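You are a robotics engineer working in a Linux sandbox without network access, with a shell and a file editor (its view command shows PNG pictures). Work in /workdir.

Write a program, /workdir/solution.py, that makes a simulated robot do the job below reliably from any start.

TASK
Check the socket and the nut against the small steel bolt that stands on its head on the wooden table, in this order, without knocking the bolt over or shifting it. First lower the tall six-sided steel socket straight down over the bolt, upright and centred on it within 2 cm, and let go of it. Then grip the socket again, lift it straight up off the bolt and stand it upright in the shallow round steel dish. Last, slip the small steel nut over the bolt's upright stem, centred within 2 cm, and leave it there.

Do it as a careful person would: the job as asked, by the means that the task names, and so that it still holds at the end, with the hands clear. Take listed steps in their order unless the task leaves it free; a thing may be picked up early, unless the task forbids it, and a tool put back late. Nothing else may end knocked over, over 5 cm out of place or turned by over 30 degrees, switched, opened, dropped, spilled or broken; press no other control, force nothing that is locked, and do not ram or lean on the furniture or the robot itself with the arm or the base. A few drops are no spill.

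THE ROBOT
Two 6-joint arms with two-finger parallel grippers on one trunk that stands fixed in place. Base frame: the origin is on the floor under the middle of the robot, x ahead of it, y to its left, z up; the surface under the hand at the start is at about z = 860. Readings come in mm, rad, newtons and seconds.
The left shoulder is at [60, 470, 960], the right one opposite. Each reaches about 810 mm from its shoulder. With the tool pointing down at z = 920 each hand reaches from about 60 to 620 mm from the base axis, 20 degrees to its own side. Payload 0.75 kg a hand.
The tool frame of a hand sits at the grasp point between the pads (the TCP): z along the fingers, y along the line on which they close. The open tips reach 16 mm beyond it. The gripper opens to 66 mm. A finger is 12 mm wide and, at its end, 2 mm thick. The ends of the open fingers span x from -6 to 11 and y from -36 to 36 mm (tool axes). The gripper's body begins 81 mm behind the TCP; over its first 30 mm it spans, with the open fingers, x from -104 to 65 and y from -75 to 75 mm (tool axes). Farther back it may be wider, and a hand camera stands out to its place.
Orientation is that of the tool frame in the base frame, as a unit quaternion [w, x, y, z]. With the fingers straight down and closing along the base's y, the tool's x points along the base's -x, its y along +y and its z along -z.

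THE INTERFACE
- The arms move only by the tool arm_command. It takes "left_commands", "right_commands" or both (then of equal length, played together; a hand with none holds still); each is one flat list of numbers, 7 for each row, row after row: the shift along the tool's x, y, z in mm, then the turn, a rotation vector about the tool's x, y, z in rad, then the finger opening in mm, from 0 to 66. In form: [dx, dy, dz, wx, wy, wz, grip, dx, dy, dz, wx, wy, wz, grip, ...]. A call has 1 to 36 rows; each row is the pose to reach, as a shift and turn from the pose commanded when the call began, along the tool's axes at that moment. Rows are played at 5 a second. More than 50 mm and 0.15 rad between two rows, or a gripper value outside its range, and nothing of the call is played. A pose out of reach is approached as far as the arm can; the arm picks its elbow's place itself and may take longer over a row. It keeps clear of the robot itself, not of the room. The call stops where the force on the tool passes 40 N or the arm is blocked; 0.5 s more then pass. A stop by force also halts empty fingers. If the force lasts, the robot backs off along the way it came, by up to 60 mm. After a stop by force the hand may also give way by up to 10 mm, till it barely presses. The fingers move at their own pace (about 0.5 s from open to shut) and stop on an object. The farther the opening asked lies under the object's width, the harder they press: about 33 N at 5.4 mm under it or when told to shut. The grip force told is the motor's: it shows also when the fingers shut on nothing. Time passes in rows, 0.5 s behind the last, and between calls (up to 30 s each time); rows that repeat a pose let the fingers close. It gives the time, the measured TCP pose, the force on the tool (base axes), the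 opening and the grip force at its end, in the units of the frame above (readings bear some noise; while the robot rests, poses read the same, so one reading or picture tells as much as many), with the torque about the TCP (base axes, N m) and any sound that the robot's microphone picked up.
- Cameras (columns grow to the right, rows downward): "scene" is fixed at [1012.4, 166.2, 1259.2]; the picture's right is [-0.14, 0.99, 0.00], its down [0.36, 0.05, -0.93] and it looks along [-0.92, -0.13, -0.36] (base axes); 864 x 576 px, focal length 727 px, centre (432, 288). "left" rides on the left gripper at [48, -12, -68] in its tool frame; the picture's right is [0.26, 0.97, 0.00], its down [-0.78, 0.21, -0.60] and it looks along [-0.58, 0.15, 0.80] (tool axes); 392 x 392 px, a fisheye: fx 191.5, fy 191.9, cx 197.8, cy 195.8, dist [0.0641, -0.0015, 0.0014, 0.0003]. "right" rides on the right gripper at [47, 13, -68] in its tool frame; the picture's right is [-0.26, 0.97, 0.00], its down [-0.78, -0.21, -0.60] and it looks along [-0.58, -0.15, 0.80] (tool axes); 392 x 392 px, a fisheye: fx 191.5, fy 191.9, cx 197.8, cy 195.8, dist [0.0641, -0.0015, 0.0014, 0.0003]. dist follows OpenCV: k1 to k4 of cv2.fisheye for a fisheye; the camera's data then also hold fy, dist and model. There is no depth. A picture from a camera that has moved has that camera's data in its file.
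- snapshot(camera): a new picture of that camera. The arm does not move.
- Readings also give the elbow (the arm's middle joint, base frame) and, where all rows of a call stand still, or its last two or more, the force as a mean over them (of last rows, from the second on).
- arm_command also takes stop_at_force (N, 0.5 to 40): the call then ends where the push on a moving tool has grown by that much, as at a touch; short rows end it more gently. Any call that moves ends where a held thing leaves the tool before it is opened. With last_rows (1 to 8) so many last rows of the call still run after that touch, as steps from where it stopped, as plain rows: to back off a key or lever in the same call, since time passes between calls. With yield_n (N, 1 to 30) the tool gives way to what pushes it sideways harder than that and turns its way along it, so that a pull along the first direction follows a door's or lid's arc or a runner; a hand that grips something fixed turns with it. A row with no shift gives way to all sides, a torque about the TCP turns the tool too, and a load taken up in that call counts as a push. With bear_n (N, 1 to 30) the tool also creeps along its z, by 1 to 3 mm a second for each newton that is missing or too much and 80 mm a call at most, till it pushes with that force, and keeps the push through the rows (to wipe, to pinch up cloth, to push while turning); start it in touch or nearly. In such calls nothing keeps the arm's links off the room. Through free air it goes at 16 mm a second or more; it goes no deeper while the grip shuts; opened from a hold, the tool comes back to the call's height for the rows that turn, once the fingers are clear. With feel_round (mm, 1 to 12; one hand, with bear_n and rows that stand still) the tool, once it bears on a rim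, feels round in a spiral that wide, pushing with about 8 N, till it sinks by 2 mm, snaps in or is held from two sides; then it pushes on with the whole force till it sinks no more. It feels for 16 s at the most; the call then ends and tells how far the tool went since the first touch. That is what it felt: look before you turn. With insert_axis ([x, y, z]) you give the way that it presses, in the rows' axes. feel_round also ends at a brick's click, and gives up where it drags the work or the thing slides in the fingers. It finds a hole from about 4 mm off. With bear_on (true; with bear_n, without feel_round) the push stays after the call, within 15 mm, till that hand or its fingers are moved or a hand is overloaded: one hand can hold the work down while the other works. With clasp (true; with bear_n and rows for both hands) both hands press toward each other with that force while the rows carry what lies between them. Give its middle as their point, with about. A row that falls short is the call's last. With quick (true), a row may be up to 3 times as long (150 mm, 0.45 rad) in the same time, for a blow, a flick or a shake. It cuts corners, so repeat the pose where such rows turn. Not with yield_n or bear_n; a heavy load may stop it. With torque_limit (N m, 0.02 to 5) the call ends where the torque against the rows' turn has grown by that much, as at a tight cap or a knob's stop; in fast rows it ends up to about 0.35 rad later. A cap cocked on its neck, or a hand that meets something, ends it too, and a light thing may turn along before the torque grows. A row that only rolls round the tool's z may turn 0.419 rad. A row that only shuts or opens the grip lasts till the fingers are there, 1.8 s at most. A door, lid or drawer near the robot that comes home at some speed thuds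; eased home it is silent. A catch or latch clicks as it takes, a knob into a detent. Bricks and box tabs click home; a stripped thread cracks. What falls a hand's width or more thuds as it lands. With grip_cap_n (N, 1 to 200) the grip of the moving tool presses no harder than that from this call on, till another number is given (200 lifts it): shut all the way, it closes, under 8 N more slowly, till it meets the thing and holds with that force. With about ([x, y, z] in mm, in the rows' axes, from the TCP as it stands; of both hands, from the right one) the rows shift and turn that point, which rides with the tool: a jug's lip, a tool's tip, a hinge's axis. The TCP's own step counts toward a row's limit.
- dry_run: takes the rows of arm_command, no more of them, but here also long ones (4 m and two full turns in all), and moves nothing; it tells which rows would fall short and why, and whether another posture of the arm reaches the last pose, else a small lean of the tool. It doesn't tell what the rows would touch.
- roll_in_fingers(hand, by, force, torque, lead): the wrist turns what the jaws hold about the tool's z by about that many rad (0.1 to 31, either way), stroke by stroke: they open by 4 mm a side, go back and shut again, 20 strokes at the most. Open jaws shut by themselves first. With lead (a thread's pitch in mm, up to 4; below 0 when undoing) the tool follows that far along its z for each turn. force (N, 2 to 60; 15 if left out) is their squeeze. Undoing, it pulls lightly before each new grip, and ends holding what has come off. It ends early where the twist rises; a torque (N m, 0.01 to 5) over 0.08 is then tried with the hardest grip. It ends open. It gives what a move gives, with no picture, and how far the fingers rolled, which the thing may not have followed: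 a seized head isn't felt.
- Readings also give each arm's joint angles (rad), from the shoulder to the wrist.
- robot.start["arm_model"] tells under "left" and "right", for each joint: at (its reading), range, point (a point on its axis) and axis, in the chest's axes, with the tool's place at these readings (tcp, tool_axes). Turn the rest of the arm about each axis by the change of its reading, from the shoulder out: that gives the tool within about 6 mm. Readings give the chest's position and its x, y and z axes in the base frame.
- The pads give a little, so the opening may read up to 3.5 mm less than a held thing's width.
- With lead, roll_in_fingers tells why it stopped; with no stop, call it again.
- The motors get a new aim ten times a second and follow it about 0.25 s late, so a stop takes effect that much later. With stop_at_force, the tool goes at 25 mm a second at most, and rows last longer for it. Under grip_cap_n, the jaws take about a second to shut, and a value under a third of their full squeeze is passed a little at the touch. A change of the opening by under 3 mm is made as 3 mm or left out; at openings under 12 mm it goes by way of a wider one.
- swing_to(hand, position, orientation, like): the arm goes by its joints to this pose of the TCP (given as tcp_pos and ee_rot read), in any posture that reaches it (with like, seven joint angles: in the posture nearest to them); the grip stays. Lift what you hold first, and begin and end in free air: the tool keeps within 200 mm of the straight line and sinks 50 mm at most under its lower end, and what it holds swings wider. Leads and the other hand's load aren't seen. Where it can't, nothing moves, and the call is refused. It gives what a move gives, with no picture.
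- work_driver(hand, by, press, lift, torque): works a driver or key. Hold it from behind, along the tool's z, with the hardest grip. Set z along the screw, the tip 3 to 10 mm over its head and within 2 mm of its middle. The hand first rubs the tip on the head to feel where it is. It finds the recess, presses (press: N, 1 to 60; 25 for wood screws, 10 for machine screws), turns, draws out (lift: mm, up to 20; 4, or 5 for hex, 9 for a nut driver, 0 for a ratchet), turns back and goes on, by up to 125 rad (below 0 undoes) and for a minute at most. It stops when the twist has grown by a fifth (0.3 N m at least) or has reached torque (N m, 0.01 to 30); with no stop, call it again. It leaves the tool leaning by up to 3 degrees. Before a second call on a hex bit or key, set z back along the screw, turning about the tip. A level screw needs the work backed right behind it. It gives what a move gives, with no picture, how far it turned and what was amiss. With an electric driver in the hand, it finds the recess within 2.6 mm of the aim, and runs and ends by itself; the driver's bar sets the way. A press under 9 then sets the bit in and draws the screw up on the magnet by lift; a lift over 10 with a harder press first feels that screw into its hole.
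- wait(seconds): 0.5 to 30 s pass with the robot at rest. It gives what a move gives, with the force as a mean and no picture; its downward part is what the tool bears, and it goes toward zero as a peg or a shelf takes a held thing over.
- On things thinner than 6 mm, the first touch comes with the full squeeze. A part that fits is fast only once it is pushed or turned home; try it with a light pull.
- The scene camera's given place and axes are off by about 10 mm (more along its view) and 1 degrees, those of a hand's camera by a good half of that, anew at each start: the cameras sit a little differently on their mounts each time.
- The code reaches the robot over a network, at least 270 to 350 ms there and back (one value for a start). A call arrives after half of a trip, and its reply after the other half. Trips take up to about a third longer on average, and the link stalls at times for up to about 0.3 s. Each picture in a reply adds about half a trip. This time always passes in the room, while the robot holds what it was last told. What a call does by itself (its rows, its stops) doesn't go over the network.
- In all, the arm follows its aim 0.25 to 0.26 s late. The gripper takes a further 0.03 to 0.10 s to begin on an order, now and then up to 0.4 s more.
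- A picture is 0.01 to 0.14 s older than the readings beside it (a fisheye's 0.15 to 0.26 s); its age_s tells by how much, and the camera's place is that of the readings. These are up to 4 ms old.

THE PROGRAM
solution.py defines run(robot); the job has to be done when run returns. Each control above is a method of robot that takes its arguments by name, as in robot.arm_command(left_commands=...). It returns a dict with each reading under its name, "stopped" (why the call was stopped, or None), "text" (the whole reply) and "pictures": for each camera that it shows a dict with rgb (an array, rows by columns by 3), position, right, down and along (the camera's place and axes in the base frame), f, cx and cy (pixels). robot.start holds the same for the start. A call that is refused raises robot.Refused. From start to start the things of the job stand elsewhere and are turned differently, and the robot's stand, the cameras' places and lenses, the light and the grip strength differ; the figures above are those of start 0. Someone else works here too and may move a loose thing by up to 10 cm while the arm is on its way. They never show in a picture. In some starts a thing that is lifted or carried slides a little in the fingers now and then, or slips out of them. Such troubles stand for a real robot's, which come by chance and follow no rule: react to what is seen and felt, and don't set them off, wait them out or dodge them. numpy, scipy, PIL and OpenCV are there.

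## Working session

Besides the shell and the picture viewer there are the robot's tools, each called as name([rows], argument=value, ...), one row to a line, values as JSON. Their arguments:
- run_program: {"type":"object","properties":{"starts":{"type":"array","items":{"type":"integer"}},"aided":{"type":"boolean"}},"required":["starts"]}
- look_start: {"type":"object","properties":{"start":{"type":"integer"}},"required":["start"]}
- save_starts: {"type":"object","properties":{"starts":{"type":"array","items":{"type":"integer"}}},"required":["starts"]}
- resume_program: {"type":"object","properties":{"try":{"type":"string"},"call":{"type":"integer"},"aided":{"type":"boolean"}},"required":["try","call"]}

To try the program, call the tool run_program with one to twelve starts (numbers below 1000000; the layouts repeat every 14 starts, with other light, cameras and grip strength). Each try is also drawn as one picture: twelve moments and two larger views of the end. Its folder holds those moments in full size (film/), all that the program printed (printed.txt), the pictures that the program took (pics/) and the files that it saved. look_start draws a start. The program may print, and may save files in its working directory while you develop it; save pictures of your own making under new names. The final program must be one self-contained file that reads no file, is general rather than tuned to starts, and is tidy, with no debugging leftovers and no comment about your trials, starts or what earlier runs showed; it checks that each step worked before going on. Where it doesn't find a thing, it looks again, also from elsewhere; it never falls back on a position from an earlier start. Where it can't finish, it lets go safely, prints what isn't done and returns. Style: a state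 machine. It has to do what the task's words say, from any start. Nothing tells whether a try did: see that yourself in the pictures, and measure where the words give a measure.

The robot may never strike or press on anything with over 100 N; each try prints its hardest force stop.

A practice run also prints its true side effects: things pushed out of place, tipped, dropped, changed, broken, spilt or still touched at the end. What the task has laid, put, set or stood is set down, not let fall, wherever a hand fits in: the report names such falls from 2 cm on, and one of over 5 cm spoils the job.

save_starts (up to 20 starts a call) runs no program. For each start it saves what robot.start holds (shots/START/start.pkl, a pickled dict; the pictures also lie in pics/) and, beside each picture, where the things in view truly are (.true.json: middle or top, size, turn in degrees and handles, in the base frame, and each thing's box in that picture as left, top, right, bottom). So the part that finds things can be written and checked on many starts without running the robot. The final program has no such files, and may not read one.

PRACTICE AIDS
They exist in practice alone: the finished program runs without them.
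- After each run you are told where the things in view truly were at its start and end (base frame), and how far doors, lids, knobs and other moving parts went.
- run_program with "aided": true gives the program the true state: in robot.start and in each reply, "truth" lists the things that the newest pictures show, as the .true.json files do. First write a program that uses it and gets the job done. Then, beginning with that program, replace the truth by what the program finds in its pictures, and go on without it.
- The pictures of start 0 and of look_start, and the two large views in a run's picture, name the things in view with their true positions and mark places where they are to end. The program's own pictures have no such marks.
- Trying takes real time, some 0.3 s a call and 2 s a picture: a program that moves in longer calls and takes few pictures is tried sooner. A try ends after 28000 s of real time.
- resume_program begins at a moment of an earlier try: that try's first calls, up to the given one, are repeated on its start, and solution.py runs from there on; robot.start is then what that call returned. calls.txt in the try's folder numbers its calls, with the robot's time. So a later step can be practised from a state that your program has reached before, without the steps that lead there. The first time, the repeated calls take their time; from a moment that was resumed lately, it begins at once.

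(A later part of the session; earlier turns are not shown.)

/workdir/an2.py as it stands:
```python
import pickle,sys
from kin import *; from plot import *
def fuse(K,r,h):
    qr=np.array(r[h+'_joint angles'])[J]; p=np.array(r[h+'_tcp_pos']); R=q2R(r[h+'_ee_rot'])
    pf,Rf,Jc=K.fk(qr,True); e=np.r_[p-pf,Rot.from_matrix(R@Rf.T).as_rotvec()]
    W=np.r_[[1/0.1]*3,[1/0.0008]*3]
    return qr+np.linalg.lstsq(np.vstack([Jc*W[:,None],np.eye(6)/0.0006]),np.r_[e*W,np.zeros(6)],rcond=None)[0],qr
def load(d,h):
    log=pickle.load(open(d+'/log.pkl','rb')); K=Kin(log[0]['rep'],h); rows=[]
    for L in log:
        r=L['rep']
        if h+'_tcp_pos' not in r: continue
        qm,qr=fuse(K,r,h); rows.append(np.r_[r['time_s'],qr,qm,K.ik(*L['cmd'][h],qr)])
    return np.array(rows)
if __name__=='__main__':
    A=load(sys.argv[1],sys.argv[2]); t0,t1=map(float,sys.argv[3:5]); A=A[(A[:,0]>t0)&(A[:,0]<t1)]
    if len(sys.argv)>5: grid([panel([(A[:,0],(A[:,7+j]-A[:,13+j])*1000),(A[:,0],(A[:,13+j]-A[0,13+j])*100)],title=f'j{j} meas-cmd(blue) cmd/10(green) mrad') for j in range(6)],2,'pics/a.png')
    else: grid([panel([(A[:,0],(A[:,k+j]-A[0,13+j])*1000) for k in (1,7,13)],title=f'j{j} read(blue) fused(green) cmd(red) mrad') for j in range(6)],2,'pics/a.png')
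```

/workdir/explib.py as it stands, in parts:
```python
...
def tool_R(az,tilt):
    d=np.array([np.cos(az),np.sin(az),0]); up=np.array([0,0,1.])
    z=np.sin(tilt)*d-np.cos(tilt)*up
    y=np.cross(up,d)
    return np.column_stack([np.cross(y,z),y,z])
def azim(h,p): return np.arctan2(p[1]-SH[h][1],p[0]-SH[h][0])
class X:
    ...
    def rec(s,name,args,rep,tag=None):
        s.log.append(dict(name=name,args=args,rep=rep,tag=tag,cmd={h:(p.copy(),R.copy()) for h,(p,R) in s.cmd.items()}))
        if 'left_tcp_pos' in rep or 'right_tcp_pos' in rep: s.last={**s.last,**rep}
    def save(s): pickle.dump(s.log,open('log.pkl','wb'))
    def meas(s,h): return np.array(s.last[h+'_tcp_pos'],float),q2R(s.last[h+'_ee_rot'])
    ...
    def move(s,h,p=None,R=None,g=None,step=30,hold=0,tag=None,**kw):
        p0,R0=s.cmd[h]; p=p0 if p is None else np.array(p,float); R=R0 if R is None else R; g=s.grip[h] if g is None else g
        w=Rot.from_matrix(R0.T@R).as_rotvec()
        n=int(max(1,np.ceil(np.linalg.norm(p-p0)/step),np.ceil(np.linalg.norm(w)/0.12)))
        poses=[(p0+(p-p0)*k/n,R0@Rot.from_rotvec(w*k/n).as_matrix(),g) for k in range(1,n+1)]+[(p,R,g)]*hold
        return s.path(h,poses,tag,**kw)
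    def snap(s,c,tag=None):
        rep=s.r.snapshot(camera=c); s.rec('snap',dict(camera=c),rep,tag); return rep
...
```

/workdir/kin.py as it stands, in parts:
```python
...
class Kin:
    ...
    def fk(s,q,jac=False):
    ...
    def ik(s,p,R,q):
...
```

View /workdir/pics/a.png

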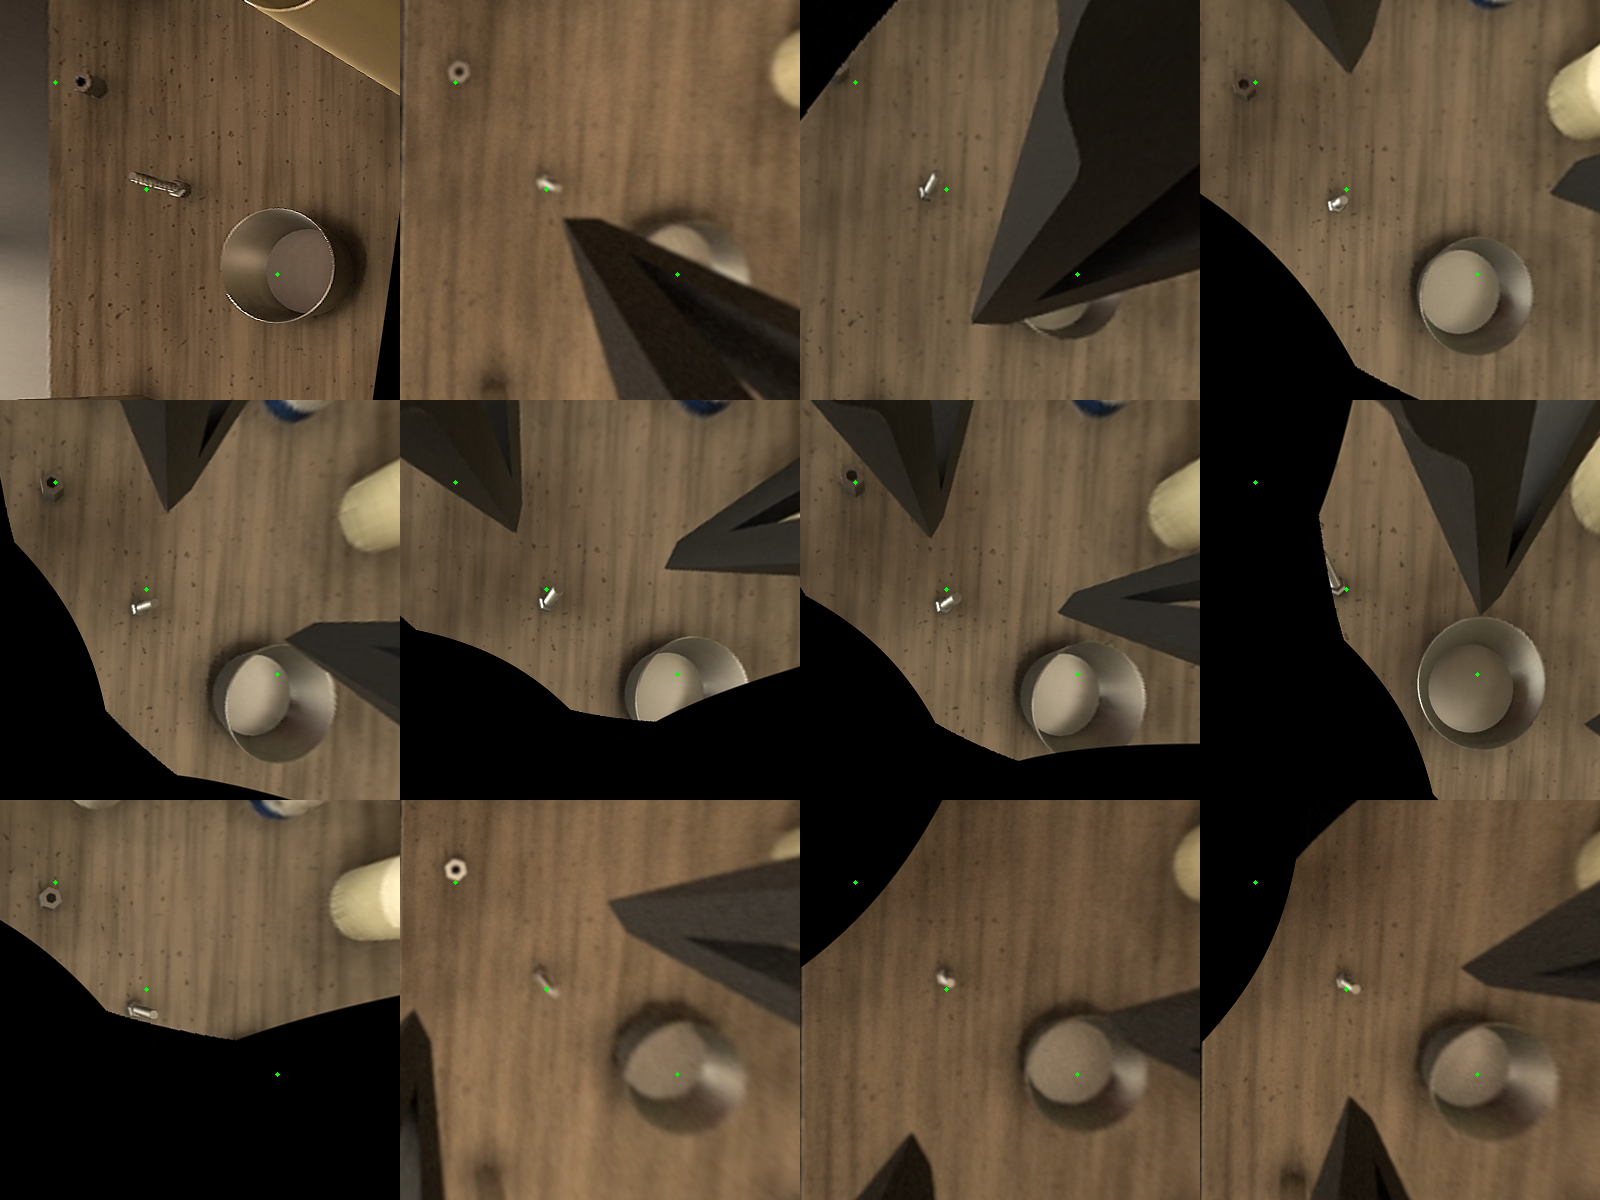

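```bash
cd /workdir; cat > exp7.py <<'E'
def run(robot):
    x=X(robot)
    def w(t,tag=None):
        rep=robot.wait(seconds=t); x.rec('wait',{},rep,tag)
    known={}
    def T(n):
        for t in x.last['truth']: known[t['name']]=t
        return known[n]
    def C(n): return np.array(T(n)['centre'])
    def show(tag,h,n): print(tag,x.last[h+'_tcp_pos'],'F',x.last[h+'_force'],'obj',T(n)['centre'],T(n)['tilt'],T(n)['yaw'],'bolt',T('bolt')['centre'],T('bolt')['tilt'],T('bolt')['yaw'],x.last['stopped'])
    def level(h,n):
        p,R=x.cmd[h]; A=[];t=[]
        for a in ((0.15,0),(-0.15,0),(0,0.15),(0,-0.15)):
            x.move(h,p,Rot.from_rotvec([a[0],a[1],0]).as_matrix()@R,hold=2); A.append(Rot.from_matrix(x.meas(h)[1]@R.T).as_rotvec()[:2]); t.append(np.radians(T(n)['tilt']))
        from scipy.optimize import least_squares
        a=least_squares(lambda a:np.linalg.norm(np.array(A)-a,axis=1)-t,[0,0]).x
        print('level',np.degrees(a)); return Rot.from_rotvec([a[0],a[1],0]).as_matrix()@R
    def servo(h,goal,n=6,gain=0.7):
        for k in range(n):
            e=goal-x.meas(h)[0]
            if abs(e[:2]).max()<0.35 and abs(e[2])<1.5: break
            x.move(h,x.cmd[h][0]+e*gain,hold=1)
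    try:
        S='deep plug socket'; s=C(S); b=C('bolt')
        x.move('right',[200,-330,1130],tool_R(0.8,0.2))
        h='left'; az=azim(h,b); yaw=np.radians(T(S)['yaw']); az=yaw+np.round((az-yaw)/(np.pi/3))*np.pi/3
        R=tool_R(az,np.radians(15)); g=np.array([s[0],s[1],910.])
        x.move(h,g-R[:,2]*80,R); x.move(h,g,R,step=15); x.move(h,g=0,hold=3); show('grip',h,S)
        x.move(h,g+[0,0,90]); x.move(h,[b[0],b[1],990]); x.snap('scene')
        R=level(h,S); x.move(h,R=R,hold=3); show('level',h,S)
        offs=[]
        for k in range(8):
            x.move(h,x.cmd[h][0]+0.7*(np.array([b[0],b[1],932])-C(S)),hold=2); show('above',h,S)
            if k>2: offs.append(C(S)-x.meas(h)[0])
        off=np.mean(offs,0); x.snap('left'); x.snap('scene')
        for z in range(928,888,-3):
            servo(h,np.array([b[0],b[1],z])-off,4); show('down %d'%z,h,S)
            if z in (916,901): x.snap('left'); x.snap('scene')
            if C(S)[2]>z+5: break
        x.snap('left'); x.snap('scene')
        x.move(h,x.cmd[h][0]+[0,0,8]); servo(h,np.array([b[0],b[1],C(S)[2]+1])-off,4)
        for k in range(12):
            x.move(h,x.cmd[h][0]+[0.8,0.6,0],hold=1); show('side',h,S)
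    finally: x.save()
E
cat explib.py kin.py exp7.py > solution.py
```

```text
(no output)
```

run_program(starts=[0], aided=true)

```text
start 0: the program ran to its end; ended at 125 s after 95 calls; force stops 0; side effects: plug socket is still touched; picture: runs/007_start0/film.png
truly, at the start (base frame, mm): deep plug socket middle [301.0, 215.0, 892.0], turned -7.0 degrees; bolt middle [346.0, -11.0, 876.0], turned -15.0 degrees; parts dish middle [477.0, 74.0, 873.0], turned -150.0 degrees; nut middle [255.0, -118.0, 865.0], turned -74.0 degrees; mixing cup middle [300.0, -250.0, 911.0], turned -90.0 degrees; two-cycle oil bottle cap middle [500.0, -250.0, 1004.0], turned -90.0 degrees; two-cycle oil bottle middle [500.0, -250.0, 935.0], turned -90.0 degrees; shop rag middle [302.0, -322.0, 865.0], its own corners [[343.0, -308.0, 861.0], [337.0, -305.0, 862.0], [327.0, -303.0, 861.0], [333.0, -273.0, 865.0]], 33% lying open; stir stick middle [240.0, -380.0, 863.0], turned -90.0 degrees; rubber stamp middle [620.0, 250.0, 899.0], turned -180.0 degrees; coolant overflow tank middle [610.0, -130.0, 920.0], turned -90.0 degrees; service card middle [600.0, 350.0, 861.0], turned -180.0 degrees; mixing fuel bottle cap middle [450.0, -460.0, 1004.0], turned -90.0 degrees
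truly, at the end (base frame, mm): deep plug socket middle [350.0, -6.0, 892.0], turned -10.0 degrees; parts dish middle [477.0, 74.0, 873.0], turned -150.0 degrees; nut middle [255.0, -118.0, 865.0], turned -74.0 degrees; mixing cup middle [300.0, -250.0, 911.0], turned -90.0 degrees; stir stick middle [240.0, -380.0, 863.0], turned -90.0 degrees; two-cycle oil bottle middle [500.0, -250.0, 935.0], turned -90.0 degrees; coolant overflow tank middle [610.0, -130.0, 920.0], turned -90.0 degrees; shop rag middle [302.0, -322.0, 865.0], its own corners [[343.0, -308.0, 861.0], [337.0, -305.0, 862.0], [327.0, -303.0, 861.0], [333.0, -273.0, 865.0]], 33% lying open; two-cycle oil bottle cap middle [500.0, -250.0, 1004.0], turned -90.0 degrees; mixing fuel bottle cap middle [450.0, -460.0, 1004.0], turned -90.0 degrees; mixing fuel bottle middle [450.0, -460.0, 935.0], turned -90.0 degrees; rubber stamp middle [620.0, 250.0, 899.0], turned -180.0 degrees; coolant bottle cap middle [560.0, -360.0, 1004.0], turned -90.0 degrees; coolant bottle middle [560.0, -360.0, 935.0], turned -90.0 degrees
-6.6, 4.2] obj [346.0, -11.0, 914.0] 1 -9.0 bolt [346.0, -11.0, 876.0] 0 -15.0 None
down 910 [348.9, -8.4, 934.4] F [-1.8, 2.4, 0.7] obj [346.0, -10.0, 910.0] 1 -9.0 bolt [346.0, -11.0, 876.0] 0 -15.0 None
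down 907 [350.2, -10.5, 932.6] F [3.2, -5.4, 6.0] obj [347.0, -12.0, 908.0] 1 -9.0 bolt [346.0, -11.0, 876.0] 0 -15.0 None
down 904 [348.4, -8.7, 926.5] F [-11.9, 18.5, -5.6] obj [345.0, -10.0, 902.0] 1 -10.0 bolt [346.0, -11.0, 876.0] 0 -15.0 None
down 901 [348.8, -9.5, 927.3] F [-7.8, 12.6, -2.9] obj [346.0, -11.0, 903.0] 1 -10.0 bolt [346.0, -11.0, 876.0] 0 -15.0 None
down 898 [348.4, -9.0, 920.0] F [5.4, -6.8, 3.6] obj [345.0, -10.0, 895.0] 1 -10.0 bolt [346.0, -11.0, 876.0] 0 -15.0 None
down 895 [348.8, -9.1, 919.1] F [-13.0, 17.6, -3.0] obj [345.0, -11.0, 895.0] 1 -10.0 bolt [346.0, -11.0, 876.0] 0 -15.0 None
down 892 [349.8, -10.1, 916.7] F [3.7, -5.0, 6.9] obj [346.0, -12.0, 892.0] 1 -10.0 bolt [346.0, -11.0, 876.0] 0 -15.0 None
down 889 [350.1, -10.2, 916.4] F [10.3, -15.0, 13.9] obj [347.0, -12.0, 892.0] 1 -10.0 bolt [346.0, -11.0, 876.0] 0 -15.0 None
side [348.1, -8.0, 916.3] F [-2.8, 4.6, -0.7] obj [344.0, -9.0, 892.0] 1 -10.0 bolt [346.0, -11.0, 876.0] 0 -15.0 None
side [347.8, -7.7, 916.4] F [-6.8, 9.7, -2.7] obj [344.0, -9.0, 892.0] 1 -10.0 bolt [346.0, -11.0, 876.0] 0 -15.0 None
side [347.8, -7.6, 916.4] F [-1.1, 0.2, 0.5] obj [344.0, -9.0, 892.0] 1 -10.0 bolt [346.0, -11.0, 876.0] 0 -15.0 None
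side [347.8, -7.6, 916.4] F [-4.2, 4.8, -1.1] obj [344.0, -9.0, 892.0] 1 -10.0 bolt [346.0, -11.0, 876.0] 0 -15.0 None
side [348.2, -7.3, 916.5] F [-7.1, 8.6, -2.4] obj [345.0, -9.0, 892.0] 1 -10.0 bolt [346.0, -11.0, 876.0] 0 -15.0 None
side [348.8, -6.8, 916.4] F [-6.7, 6.8, -0.9] obj [345.0, -8.0, 892.0] 1 -10.0 bolt [346.0, -11.0, 876.0] 0 -15.0 None
side [350.1, -6.2, 916.6] F [-2.9, 2.1, 0.8] obj [347.0, -7.0, 892.0] 1 -10.0 bolt [346.0, -10.0, 876.0] 0 -13.0 None
side [350.1, -6.2, 916.6] F [-2.8, 1.9, 0.9] obj [347.0, -7.0, 892.0] 1 -10.0 bolt [346.0, -10.0, 876.0] 0 -13.0 None
side [350.8, -5.7, 916.5] F [-3.1, 2.5, -0.3] obj [347.0, -7.0, 892.0] 1 -10.0 bolt [346.0, -10.0, 876.0] 0 -12.0 None
side [351.3, -5.4, 916.6] F [-4.0, 2.0, 0.8] obj [348.0, -7.0, 892.0] 1 -10.0 bolt [346.0, -9.0, 876.0] 0 -11.0 None
side [353.0, -4.4, 916.4] F [-1.3, -1.9, 1.6] obj [349.0, -6.0, 892.0] 1 -10.0 bolt [347.0, -8.0, 876.0] 0 -10.0 None
side [353.4, -4.2, 916.4] F [-5.3, 3.4, 0.8] obj [350.0, -6.0, 892.0] 1 -10.0 bolt [347.0, -8.0, 876.0] 0 -10.0 None
```

```bash
cd /workdir; cat $(ls -d runs/* | tail -1)/printed.txt | head -24
```

```text
grip [302.4, 213.5, 915.2] F [3.3, -1.1, 6.7] obj [302.0, 215.0, 893.0] 3 -11.0 bolt [346.0, -11.0, 876.0] 0 -15.0 None
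level [-1.94968615  2.809223  ]
level [343.9, -10.4, 989.8] F [-14.8, 20.8, -9.4] obj [341.0, -12.0, 965.0] 1 -9.0 bolt [346.0, -11.0, 876.0] 0 -15.0 None
above [349.7, -11.4, 972.2] F [2.0, -4.6, 6.4] obj [347.0, -13.0, 948.0] 1 -10.0 bolt [346.0, -11.0, 876.0] 0 -15.0 None
above [349.6, -9.8, 960.0] F [2.8, -5.5, 5.6] obj [347.0, -12.0, 936.0] 1 -10.0 bolt [346.0, -11.0, 876.0] 0 -15.0 None
above [349.2, -8.8, 954.5] F [4.4, -7.3, 5.8] obj [346.0, -11.0, 930.0] 1 -10.0 bolt [346.0, -11.0, 876.0] 0 -15.0 None
above [349.2, -8.6, 954.0] F [1.9, -2.5, 2.4] obj [346.0, -10.0, 930.0] 1 -10.0 bolt [346.0, -11.0, 876.0] 0 -15.0 None
above [349.3, -8.3, 953.8] F [-8.1, 11.6, -3.9] obj [346.0, -10.0, 929.0] 1 -10.0 bolt [346.0, -11.0, 876.0] 0 -15.0 None
above [349.0, -8.4, 956.1] F [-12.5, 19.7, -7.0] obj [346.0, -10.0, 931.0] 0 -10.0 bolt [346.0, -11.0, 876.0] 0 -15.0 None
above [349.8, -8.7, 958.0] F [-11.6, 20.1, -7.0] obj [347.0, -10.0, 933.0] 0 -9.0 bolt [346.0, -11.0, 876.0] 0 -15.0 None
above [348.8, -9.1, 958.1] F [-9.2, 15.7, -4.1] obj [346.0, -11.0, 934.0] 1 -9.0 bolt [346.0, -11.0, 876.0] 0 -15.0 None
down 928 [349.1, -9.9, 951.1] F [4.0, -4.8, 5.1] obj [346.0, -12.0, 927.0] 1 -9.0 bolt [346.0, -11.0, 876.0] 0 -15.0 None
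down 925 [348.1, -8.7, 948.6] F [-9.3, 15.2, -5.8] obj [345.0, -10.0, 924.0] 1 -9.0 bolt [346.0, -11.0, 876.0] 0 -15.0 None
down 922 [348.8, -9.5, 947.4] F [-8.5, 12.1, -1.1] obj [346.0, -11.0, 923.0] 1 -9.0 bolt [346.0, -11.0, 876.0] 0 -15.0 None
down 919 [349.0, -9.4, 940.4] F [6.5, -10.1, 4.7] obj [346.0, -11.0, 916.0] 1 -9.0 bolt [346.0, -11.0, 876.0] 0 -15.0 None
down 916 [349.0, -9.4, 940.4] F [6.5, -10.1, 4.7] obj [346.0, -11.0, 916.0] 1 -9.0 bolt [346.0, -11.0, 876.0] 0 -15.0 None
down 913 [349.2, -9.6, 938.7] F [3.7, -6.6, 4.2] obj [346.0, -11.0, 914.0] 1 -9.0 bolt [346.0, -11.0, 876.0] 0 -15.0 None
down 910 [348.9, -8.4, 934.4] F [-1.8, 2.4, 0.7] obj [346.0, -10.0, 910.0] 1 -9.0 bolt [346.0, -11.0, 876.0] 0 -15.0 None
down 907 [350.2, -10.5, 932.6] F [3.2, -5.4, 6.0] obj [347.0, -12.0, 908.0] 1 -9.0 bolt [346.0, -11.0, 876.0] 0 -15.0 None
down 904 [348.4, -8.7, 926.5] F [-11.9, 18.5, -5.6] obj [345.0, -10.0, 902.0] 1 -10.0 bolt [346.0, -11.0, 876.0] 0 -15.0 None
down 901 [348.8, -9.5, 927.3] F [-7.8, 12.6, -2.9] obj [346.0, -11.0, 903.0] 1 -10.0 bolt [346.0, -11.0, 876.0] 0 -15.0 None
down 898 [348.4, -9.0, 920.0] F [5.4, -6.8, 3.6] obj [345.0, -10.0, 895.0] 1 -10.0 bolt [346.0, -11.0, 876.0] 0 -15.0 None
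down 895 [348.8, -9.1, 919.1] F [-13.0, 17.6, -3.0] obj [345.0, -11.0, 895.0] 1 -10.0 bolt [346.0, -11.0, 876.0] 0 -15.0 None
down 892 [349.8, -10.1, 916.7] F [3.7, -5.0, 6.9] obj [346.0, -12.0, 892.0] 1 -10.0 bolt [346.0, -11.0, 876.0] 0 -15.0 None
```

```bash
cd /workdir
python3 - <<'E'
s=open('/workdir/exp7.py').read()
i=s.index("    try:\n        S=")
s=s[:i]+'''    try:
        S='nut'; s=C(S); b=C('bolt')
        x.move('left',[200,330,1130],tool_R(-0.8,0.2))
        h='right'; az=azim(h,b); yaw=np.radians(T(S)['yaw']); az=yaw+np.round((az-yaw)/(np.pi/3))*np.pi/3
        R=tool_R(az,np.radians(10)); g=np.array([s[0],s[1],866.])-R[:,2]*11
        x.move(h,g+[0,0,80],R); x.snap(h); x.move(h,g+[0,0,20],R,step=15); x.snap(h)
        for k in range(12):
            z=x.meas(h)[0][2]; x.move(h,x.cmd[h][0]-[0,0,4],hold=1); show('lower',h,S)
            if z-x.meas(h)[0][2]<1: break
        x.snap(h); x.snap('scene')
        x.move(h,x.cmd[h][0]+[0,0,14],hold=1)
        x.move(h,g=0,hold=3); show('grip',h,S); print(x.last[h+'_finger_gap']); x.snap(h)
        x.move(h,g+[0,0,70]); x.snap(h); x.move(h,[b[0],b[1],950]); x.snap(h)
        R=level(h,S); x.move(h,R=R,hold=3); show('level',h,S)
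        offs=[]
        for k in range(8):
            x.move(h,x.cmd[h][0]+0.6*(np.array([b[0],b[1],904])-C(S)),hold=2); show('above',h,S)
            if k>2: offs.append(C(S)-x.meas(h)[0])
        off=np.mean(offs,0); x.snap(h); x.snap('scene')
        for z in range(901,880,-3):
            servo(h,np.array([b[0],b[1],z])-off,4,0.6); show('down %d'%z,h,S)
            if z in (898,889): x.snap(h); x.snap('scene')
            if C(S)[2]>z+5: break
        x.snap(h); x.snap('scene')
        for k in range(14):
            x.move(h,x.cmd[h][0]+[-0.45,0.28,0],hold=1); show('side',h,S)
    finally: x.save()
'''
open('/workdir/exp8.py','w').write(s)
E
cat explib.py kin.py exp8.py > solution.py
```

```text
(no output)
```

run_program(starts=[0], aided=true)

```text
start 0: the program ran to its end; ended at 91 s after 73 calls; force stops 0; side effects: dish nut is still touched; picture: runs/008_start0/film.png
truly, at the start (base frame, mm): deep plug socket middle [301.0, 215.0, 892.0], turned -7.0 degrees; bolt middle [346.0, -11.0, 876.0], turned -15.0 degrees; parts dish middle [477.0, 74.0, 873.0], turned -150.0 degrees; nut middle [255.0, -118.0, 865.0], turned -74.0 degrees; mixing cup middle [300.0, -250.0, 911.0], turned -90.0 degrees; two-cycle oil bottle cap middle [500.0, -250.0, 1004.0], turned -90.0 degrees; two-cycle oil bottle middle [500.0, -250.0, 935.0], turned -90.0 degrees; shop rag middle [302.0, -322.0, 865.0], its own corners [[343.0, -308.0, 861.0], [337.0, -305.0, 862.0], [327.0, -303.0, 861.0], [333.0, -273.0, 865.0]], 33% lying open; stir stick middle [240.0, -380.0, 863.0], turned -90.0 degrees; rubber stamp middle [620.0, 250.0, 899.0], turned -180.0 degrees; coolant overflow tank middle [610.0, -130.0, 920.0], turned -90.0 degrees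; service card middle [600.0, 350.0, 861.0], turned -180.0 degrees; mixing fuel bottle cap middle [450.0, -460.0, 1004.0], turned -90.0 degrees
truly, at the end (base frame, mm): deep plug socket middle [301.0, 215.0, 892.0], turned -7.0 degrees; bolt middle [345.0, -11.0, 876.0], turned -16.0 degrees; parts dish middle [477.0, 74.0, 873.0], turned -150.0 degrees; nut middle [346.0, -10.0, 896.0], turned -76.0 degrees; mixing cup middle [300.0, -250.0, 911.0], turned -90.0 degrees; two-cycle oil bottle middle [500.0, -250.0, 935.0], turned -90.0 degrees; coolant overflow tank middle [610.0, -130.0, 920.0], turned -90.0 degrees; two-cycle oil bottle cap middle [500.0, -250.0, 1004.0], turned -90.0 degrees; shop rag middle [302.0, -322.0, 865.0], its own corners [[343.0, -308.0, 861.0], [337.0, -305.0, 862.0], [327.0, -303.0, 861.0], [333.0, -273.0, 865.0]], 33% lying open; rubber stamp middle [620.0, 250.0, 899.0], turned -180.0 degrees; stir stick middle [240.0, -380.0, 863.0], turned -90.0 degrees; service card middle [600.0, 350.0, 861.0], turned -180.0 degrees
obj [346.0, -11.0, 903.0] 0 -74.0 bolt [346.0, -11.0, 876.0] 0 -15.0 None
above [346.5, -18.5, 913.0] F [0.8, 2.4, 4.5] obj [346.0, -11.0, 903.0] 0 -74.0 bolt [346.0, -11.0, 876.0] 0 -15.0 None
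down 901 [346.3, -18.6, 911.8] F [-3.0, -5.0, 2.7] obj [346.0, -11.0, 901.0] 0 -74.0 bolt [346.0, -11.0, 876.0] 0 -15.0 None
down 898 [346.5, -18.2, 909.4] F [-2.2, -5.8, 3.0] obj [346.0, -11.0, 899.0] 0 -74.0 bolt [346.0, -11.0, 876.0] 0 -15.0 None
down 895 [347.5, -16.8, 906.3] F [11.0, 19.4, 12.1] obj [347.0, -9.0, 896.0] 1 -74.0 bolt [346.0, -11.0, 876.0] 0 -15.0 None
down 892 [347.3, -17.4, 906.2] F [9.8, 15.4, 15.8] obj [347.0, -10.0, 896.0] 1 -74.0 bolt [346.0, -11.0, 876.0] 0 -16.0 None
down 889 [347.8, -17.2, 903.2] F [7.7, 10.7, 22.5] obj [347.0, -9.0, 896.0] 0 -75.0 bolt [346.0, -11.0, 876.0] 0 -16.0 None
side [347.6, -17.1, 902.6] F [7.1, 10.0, 21.2] obj [347.0, -9.0, 896.0] 1 -75.0 bolt [346.0, -11.0, 876.0] 0 -16.0 None
side [347.6, -17.1, 902.4] F [7.1, 10.5, 23.5] obj [347.0, -9.0, 896.0] 0 -75.0 bolt [346.0, -11.0, 876.0] 0 -16.0 None
side [347.5, -17.2, 902.2] F [9.0, 12.7, 21.6] obj [347.0, -9.0, 896.0] 0 -75.0 bolt [346.0, -11.0, 876.0] 0 -16.0 None
side [347.7, -17.3, 902.0] F [9.0, 12.8, 22.3] obj [347.0, -9.0, 896.0] 0 -75.0 bolt [346.0, -11.0, 876.0] 0 -16.0 None
side [347.6, -17.4, 901.8] F [9.0, 11.0, 21.4] obj [347.0, -9.0, 896.0] 0 -75.0 bolt [346.0, -11.0, 876.0] 0 -16.0 None
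side [347.5, -17.5, 901.6] F [9.5, 13.2, 22.7] obj [347.0, -9.0, 896.0] 0 -76.0 bolt [346.0, -11.0, 876.0] 0 -16.0 None
side [347.3, -17.4, 901.3] F [5.5, 5.7, 19.5] obj [347.0, -10.0, 896.0] 0 -76.0 bolt [346.0, -11.0, 876.0] 0 -16.0 None
side [347.2, -17.5, 901.1] F [6.6, 3.8, 18.8] obj [347.0, -10.0, 896.0] 0 -76.0 bolt [346.0, -11.0, 876.0] 0 -16.0 None
side [347.1, -17.5, 901.0] F [3.8, 3.7, 17.9] obj [347.0, -10.0, 896.0] 0 -76.0 bolt [346.0, -11.0, 876.0] 0 -16.0 None
side [346.9, -17.5, 900.9] F [5.5, 4.3, 19.6] obj [347.0, -10.0, 896.0] 0 -76.0 bolt [346.0, -11.0, 876.0] 0 -16.0 None
side [346.8, -17.6, 900.8] F [4.9, 1.5, 17.4] obj [346.0, -10.0, 896.0] 0 -76.0 bolt [346.0, -11.0, 876.0] 0 -16.0 None
side [346.7, -17.6, 900.8] F [5.1, 1.8, 18.0] obj [346.0, -10.0, 896.0] 0 -76.0 bolt [346.0, -11.0, 876.0] 0 -16.0 None
side [346.6, -17.6, 900.7] F [1.7, -4.1, 15.1] obj [346.0, -10.0, 896.0] 0 -76.0 bolt [345.0, -11.0, 876.0] 0 -16.0 None
side [346.4, -17.5, 900.6] F [1.4, -2.6, 16.0] obj [346.0, -10.0, 896.0] 0 -76.0 bolt [345.0, -11.0, 876.0] 0 -16.0 None
```

```bash
cd /workdir; cat $(ls -d runs/* | tail -1)/printed.txt | head -22
```

```text
lower [254.7, -117.0, 899.9] F [1.7, 2.6, 7.1] obj [255.0, -118.0, 865.0] 0 -74.0 bolt [346.0, -11.0, 876.0] 0 -15.0 None
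lower [254.5, -117.0, 895.9] F [0.6, 3.1, 7.0] obj [255.0, -118.0, 865.0] 0 -74.0 bolt [346.0, -11.0, 876.0] 0 -15.0 None
lower [255.0, -116.6, 891.7] F [2.5, 2.7, 6.6] obj [255.0, -118.0, 865.0] 0 -74.0 bolt [346.0, -11.0, 876.0] 0 -15.0 None
lower [255.1, -116.2, 888.4] F [3.2, 3.2, 5.8] obj [255.0, -118.0, 865.0] 0 -74.0 bolt [346.0, -11.0, 876.0] 0 -15.0 None
lower [255.1, -116.7, 883.9] F [2.2, 1.5, 6.3] obj [255.0, -118.0, 865.0] 0 -74.0 bolt [346.0, -11.0, 876.0] 0 -15.0 None
lower [255.3, -116.2, 880.1] F [1.8, 2.8, 7.5] obj [255.0, -118.0, 865.0] 0 -74.0 bolt [346.0, -11.0, 876.0] 0 -15.0 None
lower [254.5, -116.1, 876.2] F [3.8, 3.2, 7.0] obj [255.0, -118.0, 865.0] 0 -74.0 bolt [346.0, -11.0, 876.0] 0 -15.0 None
lower [254.7, -116.1, 875.8] F [1.7, 5.2, 18.0] obj [255.0, -118.0, 865.0] 0 -74.0 bolt [346.0, -11.0, 876.0] 0 -15.0 None
grip [252.3, -120.4, 875.8] F [0.4, 1.7, -0.2] obj [251.0, -112.0, 865.0] 1 -74.0 bolt [346.0, -11.0, 876.0] 0 -15.0 None
17.8
level [-1.49002193 -0.66365997]
level [344.1, -11.7, 952.7] F [-12.8, -20.9, -7.2] obj [344.0, -5.0, 943.0] 0 -73.0 bolt [346.0, -11.0, 876.0] 0 -15.0 None
above [347.7, -14.1, 935.8] F [3.1, 5.5, 7.4] obj [347.0, -7.0, 926.0] 0 -74.0 bolt [346.0, -11.0, 876.0] 0 -15.0 None
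above [347.5, -16.4, 922.1] F [2.7, 5.5, 6.7] obj [347.0, -9.0, 912.0] 0 -74.0 bolt [346.0, -11.0, 876.0] 0 -15.0 None
above [346.5, -18.1, 916.6] F [3.1, 5.9, 5.9] obj [346.0, -11.0, 906.0] 0 -74.0 bolt [346.0, -11.0, 876.0] 0 -15.0 None
above [346.8, -17.9, 915.3] F [2.8, 4.4, 6.1] obj [346.0, -10.0, 905.0] 0 -74.0 bolt [346.0, -11.0, 876.0] 0 -15.0 None
above [346.6, -18.0, 914.5] F [0.9, 2.0, 5.9] obj [346.0, -11.0, 904.0] 0 -74.0 bolt [346.0, -11.0, 876.0] 0 -15.0 None
above [346.6, -18.1, 914.0] F [0.3, 1.5, 4.5] obj [346.0, -11.0, 904.0] 0 -74.0 bolt [346.0, -11.0, 876.0] 0 -15.0 None
above [346.6, -18.2, 913.5] F [1.9, 3.4, 4.7] obj [346.0, -11.0, 903.0] 0 -74.0 bolt [346.0, -11.0, 876.0] 0 -15.0 None
above [346.5, -18.5, 913.0] F [0.8, 2.4, 4.5] obj [346.0, -11.0, 903.0] 0 -74.0 bolt [346.0, -11.0, 876.0] 0 -15.0 None
down 901 [346.3, -18.6, 911.8] F [-3.0, -5.0, 2.7] obj [346.0, -11.0, 901.0] 0 -74.0 bolt [346.0, -11.0, 876.0] 0 -15.0 None
down 898 [346.5, -18.2, 909.4] F [-2.2, -5.8, 3.0] obj [346.0, -11.0, 899.0] 0 -74.0 bolt [346.0, -11.0, 876.0] 0 -15.0 None
```

```bash
cd /workdir
cat > an4.py <<'E'
from an2 import *
np.set_printoptions(precision=1,suppress=True,linewidth=170,floatmode='fixed')
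d,h=sys.argv[1:3]; t0,t1=map(float,sys.argv[3:5])
log=pickle.load(open(d+'/log.pkl','rb')); K=Kin(log[0]['rep'],h); p0=None
for L in log:
    r=L['rep']
    if h+'_tcp_pos' not in r or not t0<r['time_s']<t1: continue
    qm,qr=fuse(K,r,h); p=np.array(r[h+'_tcp_pos']); pc,Rc=L['cmd'][h]; qc=K.ik(pc,Rc,qr)
    if p0 is None:
        p0=pc; q0=qc; dd=pc-K.pt[1]; dd[2]=0; dd/=np.linalg.norm(dd); B=np.array([dd,[-dd[1],dd[0],0],[0,0,1]])
    print(r['time_s'],'cmd',B@(pc-p0),'pos',B@(p-p0),'rot',B@Rot.from_matrix(K.fk(qm)[1]@Rc.T).as_rotvec()*1000,'q',(qm-q0)*1000,'F',B@r[h+'_force'])
E
python3 an4.py runs/005_start0 left 13 90
```

```text
13.6 cmd [0.0 0.0 0.0] pos [0.0 0.7 0.7] rot [ 0.8  4.0 -0.5] q [-1.3  2.0 -6.8 -0.0  8.8 -2.0] F [-7.3  0.4  0.7]
14.7 cmd [-0.0 -5.5  0.0] pos [ 0.5 -3.3  0.8] rot [1.3 3.1 2.1] q [ 6.0  2.5 -7.7 -0.4  8.2 -2.0] F [-7.3  0.6  1.1]
15.8 cmd [-0.0 -5.7  0.0] pos [ 0.5 -3.4  0.8] rot [0.6 2.8 3.1] q [ 6.2  2.5 -7.7 -0.1  8.0 -1.3] F [-6.1  0.7  0.4]
16.9 cmd [-0.0 -6.0  0.0] pos [ 0.4 -4.1  0.7] rot [0.7 3.5 2.1] q [ 7.5  2.6 -7.6 -0.1  8.5 -1.4] F [-5.7  1.1  0.9]
17.9 cmd [-0.0 -6.2  0.0] pos [ 0.5 -4.1  0.7] rot [0.7 3.5 2.4] q [ 7.5  3.1 -8.2 -0.1  8.6 -1.4] F [-4.7  0.9  0.3]
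19.0 cmd [-0.0 -6.4  0.0] pos [ 0.5 -4.3  0.6] rot [-0.1  3.6  4.4] q [ 7.8  3.3 -8.1 -0.1  8.5  0.6] F [1.9 1.2 2.6]
20.1 cmd [-0.0 -6.6  0.0] pos [ 0.4 -4.6  0.4] rot [-0.0  4.0  4.3] q [ 8.5  3.4 -7.9 -0.3  8.5  0.9] F [1.7 0.6 2.6]
21.1 cmd [-0.0 -6.8  0.0] pos [ 0.4 -4.7  0.2] rot [0.4 4.4 3.9] q [ 8.7  3.6 -7.7 -0.5  8.5  0.4] F [1.1 0.3 2.0]
22.2 cmd [-0.0 -7.1  0.0] pos [ 0.2 -4.8 -0.2] rot [-0.1  5.2  4.9] q [ 8.8  3.9 -7.1 -0.2  8.4  1.0] F [3.2 0.8 1.2]
23.3 cmd [-0.0 -7.3  0.0] pos [ 0.1 -5.0 -0.3] rot [-0.2  5.2  5.0] q [ 9.1  3.6 -6.2 -0.2  7.8  1.1] F [1.7 1.0 2.5]
24.6 cmd [-0.1 -7.5  0.0] pos [ 0.2 -5.4 -0.4] rot [-0.6  5.2  6.0] q [10.0  3.8 -6.3 -0.5  7.6  2.7] F [3.9 1.3 2.5]
25.6 cmd [-0.1 -7.7  0.0] pos [ 0.1 -5.5 -0.6] rot [-0.6  5.6  6.3] q [10.1  4.0 -6.1 -0.5  7.6  2.8] F [3.4 1.2 3.6]
26.8 cmd [-0.1 -8.0  0.0] pos [ 0.1 -5.6 -0.8] rot [-0.7  5.9  6.6] q [10.2  4.2 -5.9 -0.5  7.6  2.8] F [-0.6  0.8  0.5]
27.8 cmd [-0.1 -8.2  0.0] pos [ 0.0 -5.7 -0.8] rot [-0.7  6.6  7.1] q [10.4  4.2 -5.9 -0.5  8.3  3.1] F [-2.2  0.2 -0.6]
28.9 cmd [-0.1 -8.4  0.0] pos [ 0.1 -5.7 -0.9] rot [-0.7  6.6  7.5] q [10.4  4.5 -6.0 -0.5  8.1  3.1] F [-1.7  0.2 -0.7]
30.0 cmd [-0.1 -8.6  0.0] pos [ 0.1 -5.7 -0.8] rot [3.3 6.2 5.9] q [11.6  4.3 -6.0 -4.7  8.0  3.3] F [-6.2  0.6 -1.0]
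31.0 cmd [-0.1 -8.8  0.0] pos [ 0.2 -5.8 -0.8] rot [3.5 5.9 5.7] q [11.9  4.4 -6.1 -4.8  7.7  2.9] F [-6.3  0.3 -0.8]
32.1 cmd [-0.1 -9.1  0.0] pos [ 0.1 -6.7 -0.5] rot [5.7 5.4 3.3] q [14.2  3.9 -6.1 -7.1  7.7  3.0] F [-3.3  0.6  0.5]
33.2 cmd [-0.1 -9.3  0.0] pos [ 0.1 -6.7 -0.5] rot [5.7 5.4 3.7] q [14.2  3.9 -6.1 -7.1  7.7  3.0] F [-4.2  1.2 -0.3]
34.3 cmd [-0.1 -9.5  0.0] pos [ 0.2 -6.9 -0.6] rot [5.6 5.5 4.0] q [14.4  4.1 -6.1 -7.0  7.6  3.1] F [-3.0  1.4 -0.8]
35.4 cmd [-0.1 -9.7  0.0] pos [ 0.2 -7.3 -0.7] rot [6.3 5.4 2.8] q [15.4  4.3 -6.2 -7.5  7.4  2.6] F [-4.2  1.4  0.2]
36.5 cmd [-0.1 -9.9  0.0] pos [ 0.2 -7.4 -0.7] rot [6.3 5.4 3.0] q [15.6  4.3 -6.2 -7.5  7.4  2.6] F [-3.5  1.3  0.2]
37.5 cmd [ -0.1 -10.2   0.0] pos [ 0.2 -7.5 -0.7] rot [6.2 5.5 3.4] q [15.8  4.2 -6.1 -7.4  7.5  2.6] F [-3.2  1.0 -0.6]
38.6 cmd [ -0.1 -10.4   0.0] pos [ 0.3 -7.6 -0.7] rot [6.2 5.6 3.7] q [15.9  5.0 -7.4 -7.4  8.1  2.7] F [-3.2  1.3  0.1]
39.7 cmd [ -0.1 -10.6   0.0] pos [ 0.3 -7.7 -0.7] rot [6.1 5.6 3.9] q [16.1  5.0 -7.4 -7.3  8.1  2.7] F [-2.2  0.9  0.1]
40.8 cmd [ -0.1 -10.8   0.0] pos [ 0.3 -8.3 -0.8] rot [7.3 5.6 3.2] q [17.6  5.2 -7.4 -8.9  8.0  3.6] F [5.4 1.1 2.6]
41.9 cmd [-0.0 -0.0  0.0] pos [ 0.9 -0.6 -1.2] rot [ 3.2  2.0 -5.3] q [ 1.7  5.3 -5.0 -1.8  1.7 -3.5] F [11.8 -0.5  4.8]
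47.8 cmd [-0.0 -0.0  0.0] pos [ 0.2  0.2 -2.3] rot [ 3.3  4.8 -3.6] q [ 0.0  5.3 -2.0 -1.9  1.5 -3.5] F [ 6.6 -0.9  2.0]
49.1 cmd [-2.5 -0.0 -3.7] pos [-1.2  0.1 -5.1] rot [ 1.4  0.2 -2.4] q [-0.1  5.3  6.0 -0.3 -1.1 -2.7] F [ 6.3 -0.3  2.1]
50.2 cmd [-2.6 -0.0 -3.9] pos [-1.4  0.1 -5.2] rot [ 1.6  0.2 -3.5] q [-0.2  5.3  6.3  0.1 -1.0 -4.1] F [ 9.7 -0.9  2.8]
51.2 cmd [-2.7 -0.0 -4.0] pos [-1.5  0.2 -5.5] rot [ 1.9  0.8 -3.5] q [-0.3  5.2  7.4 -0.2 -1.0 -4.1] F [ 8.1 -0.2  3.1]
52.3 cmd [-2.8 -0.0 -4.2] pos [-1.8  0.3 -5.7] rot [ 1.9  1.1 -3.4] q [-0.5  5.0  8.0 -0.2 -0.8 -4.2] F [ 7.5 -0.0  2.4]
53.4 cmd [-2.9 -0.0 -4.3] pos [-2.0  0.4 -5.9] rot [ 1.8  0.8 -3.1] q [-0.9  5.0  8.7  0.0 -1.3 -4.4] F [ 7.0 -1.0  2.4]
54.4 cmd [-3.0 -0.0 -4.5] pos [-2.2  0.4 -6.1] rot [ 1.8  0.8 -3.1] q [-0.8  4.9  9.5  0.0 -1.5 -4.4] F [ 5.9 -1.6  2.4]
55.5 cmd [-3.1 -0.0 -4.6] pos [-2.7  0.4 -6.4] rot [ 2.0  3.3 -3.2] q [-0.8  5.0  9.5 -0.2  1.3 -4.3] F [-4.7 -0.6 -1.6]
56.5 cmd [-3.2 -0.0 -4.8] pos [-2.7  0.4 -6.3] rot [ 2.0  2.8 -3.2] q [-0.8  4.9  9.4 -0.2  1.3 -4.3] F [-5.0  0.0 -1.8]
57.6 cmd [-3.3 -0.0 -4.9] pos [-2.7  0.4 -6.3] rot [ 2.0  2.4 -3.2] q [-0.8  4.9  9.4 -0.2  1.3 -4.3] F [ 2.4 -0.6  2.1]
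58.7 cmd [-3.4 -0.0 -5.1] pos [-2.7  0.5 -6.5] rot [ 2.0  2.4 -3.2] q [-0.9  5.0  9.7 -0.2  1.3 -4.4] F [2.3 0.3 2.4]
59.7 cmd [-3.5 -0.0 -5.2] pos [-2.8  0.5 -6.6] rot [ 2.0  2.3 -3.1] q [-0.9  5.1  9.8 -0.2  1.4 -4.4] F [ 2.0 -0.9  1.1]
60.8 cmd [-3.6 -0.0 -5.4] pos [-2.9  0.4 -6.7] rot [ 2.0  2.1 -3.2] q [-0.8  5.1 10.0 -0.2  1.4 -4.4] F [6.4 0.6 1.5]
61.9 cmd [-3.7 -0.0 -5.5] pos [-3.0  0.4 -6.8] rot [ 1.7  2.2 -3.1] q [-0.8  4.7 11.0  0.1  1.3 -4.4] F [5.0 0.3 1.3]
63.0 cmd [-3.8 -0.0 -5.7] pos [-3.7  0.4 -7.8] rot [ 1.3  4.5 -2.7] q [-1.0  4.8 13.5  0.4  1.4 -4.1] F [12.8 -1.1  5.0]
64.1 cmd [-3.9 -0.0 -5.8] pos [-3.9  0.6 -8.0] rot [ 1.3  4.6 -2.5] q [-1.2  4.9 13.9  0.4  1.4 -4.1] F [ 7.7 -0.1  2.6]
65.2 cmd [-4.1 -0.0 -6.0] pos [-4.0  0.5 -8.2] rot [ 1.5  5.1 -2.7] q [-1.1  4.8 14.5  0.1  1.8 -4.1] F [7.3 0.1 2.6]
66.3 cmd [-4.2 -0.0 -6.1] pos [-4.0  0.5 -8.3] rot [ 1.5  4.1 -2.7] q [-1.1  4.8 15.2  0.1  0.5 -4.1] F [11.0  0.0  4.6]
67.3 cmd [-4.3 -0.0 -6.3] pos [-4.2  0.4 -8.5] rot [ 1.4  3.9 -2.8] q [-0.8  4.5 16.3  0.2 -0.1 -4.1] F [ 9.6 -0.2  3.7]
68.4 cmd [-4.4 -0.0 -6.4] pos [-4.1  0.5 -8.6] rot [ 1.3  2.6 -2.6] q [-1.0  4.5 16.7  0.4 -1.4 -4.1] F [11.5 -0.8  4.5]
69.5 cmd [-4.5 -0.0 -6.6] pos [-4.3  0.5 -8.9] rot [ 1.5  3.5 -2.7] q [-1.0  4.7 17.1  0.2 -0.8 -4.1] F [12.0 -0.3  4.4]
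70.6 cmd [-4.6 -0.0 -6.7] pos [-4.3  0.7 -9.3] rot [ 1.4  2.9 -1.9] q [-1.4  4.6 18.4  0.1 -2.2 -3.7] F [10.4 -1.3  3.9]
71.7 cmd [-4.7 -0.0 -6.9] pos [-4.3  0.7 -9.5] rot [ 1.4  1.9 -1.9] q [-1.4  4.7 19.1  0.1 -3.5 -3.7] F [12.8 -0.4  4.1]
72.8 cmd [-4.8 -0.0 -7.0] pos [-4.5  0.7 -9.7] rot [ 1.4  2.0 -1.9] q [-1.4  4.3 20.4  0.0 -4.0 -3.7] F [10.2 -1.1  3.9]
73.8 cmd [-4.9 -0.0 -7.2] pos [-5.0  0.7 -9.9] rot [ 1.6  3.8 -2.5] q [-1.4  4.2 20.7  0.1 -1.9 -4.2] F [-3.9 -0.8 -1.2]
74.9 cmd [-5.0 -0.0 -7.3] pos [-5.0  0.7 -9.9] rot [ 1.6  3.4 -2.5] q [-1.4  4.2 20.7  0.1 -1.9 -4.2] F [ 0.7 -1.0 -0.2]
76.1 cmd [-0.0 -0.0  0.0] pos [-3.2  1.0 -7.3] rot [ 1.8 17.0 -2.2] q [-1.7  4.3 13.3 -0.1 -0.6 -4.3] F [-11.3   0.3  -5.6]
82.0 cmd [-0.0 -0.0  0.0] pos [-2.6  0.4 -6.1] rot [ 1.5 14.0 -3.1] q [-0.8  3.8 10.9  0.3 -0.8 -4.3] F [-2.0  1.2 -0.7]
83.1 cmd [ -0.7 -27.6   0.0] pos [ -3.3 -25.3  -5.6] rot [ 5.3 12.4  5.6] q [48.0  2.4 11.7 -7.3 -1.5  5.9] F [-9.4  0.9 -4.1]
84.4 cmd [ -0.7 -27.6   0.0] pos [ -3.0 -25.7  -5.3] rot [ 6.0 11.2  4.5] q [49.2  2.4 11.1 -8.4 -2.0  6.3] F [-7.8  1.0 -2.0]
85.8 cmd [ -0.7 -27.6   0.0] pos [ -2.7 -25.8  -5.3] rot [ 6.3 10.7  4.4] q [49.3  3.0  9.9 -8.6 -2.0  6.3] F [-6.0  1.3 -1.7]
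88.7 cmd [ -0.7 -27.6   0.0] pos [ -2.5 -26.1  -4.9] rot [6.1 9.4 5.0] q [50.0  3.0  8.9 -9.1 -2.2  7.9] F [-4.2  0.5 -1.9]
```

```bash
cd /workdir; cat > exp9.py <<'E'
def run(robot):
    x=X(robot); h='left'; K=Kin(robot.start,h); rng=np.random.default_rng(1)
    def w(t,tag=None):
        rep=robot.wait(seconds=t); x.rec('wait',{},rep,tag)
    try:
        p=np.array([380,20,960.]); R=tool_R(azim(h,p),np.radians(25)); az=azim(h,p); d=np.array([np.cos(az),np.sin(az),0])
        x.move(h,p,R); w(3); w(3); w(3)
        for k in range(5): x.move(h,hold=5)
        w(3); w(3)
        for k in range(8): x.move(h,x.cmd[h][0]+0.1*d,hold=5)
        for k in range(4):
            x.move(h,x.cmd[h][0]+d*(8 if k%2 else -8),hold=0); x.move(h,hold=5); w(3); w(10); w(20)
    finally: x.save()
E
cat explib.py kin.py exp9.py > solution.py
cat >> an4.py <<'E'
E
sed -i "s/,'F',B@r\[h+'_force'\])/,'F',B@r.get(h+'_mean force',r[h+'_force']),'M',B@r[h+'_moment']*10,L['name'][0])/" an4.py
```

```text
(no output)
```

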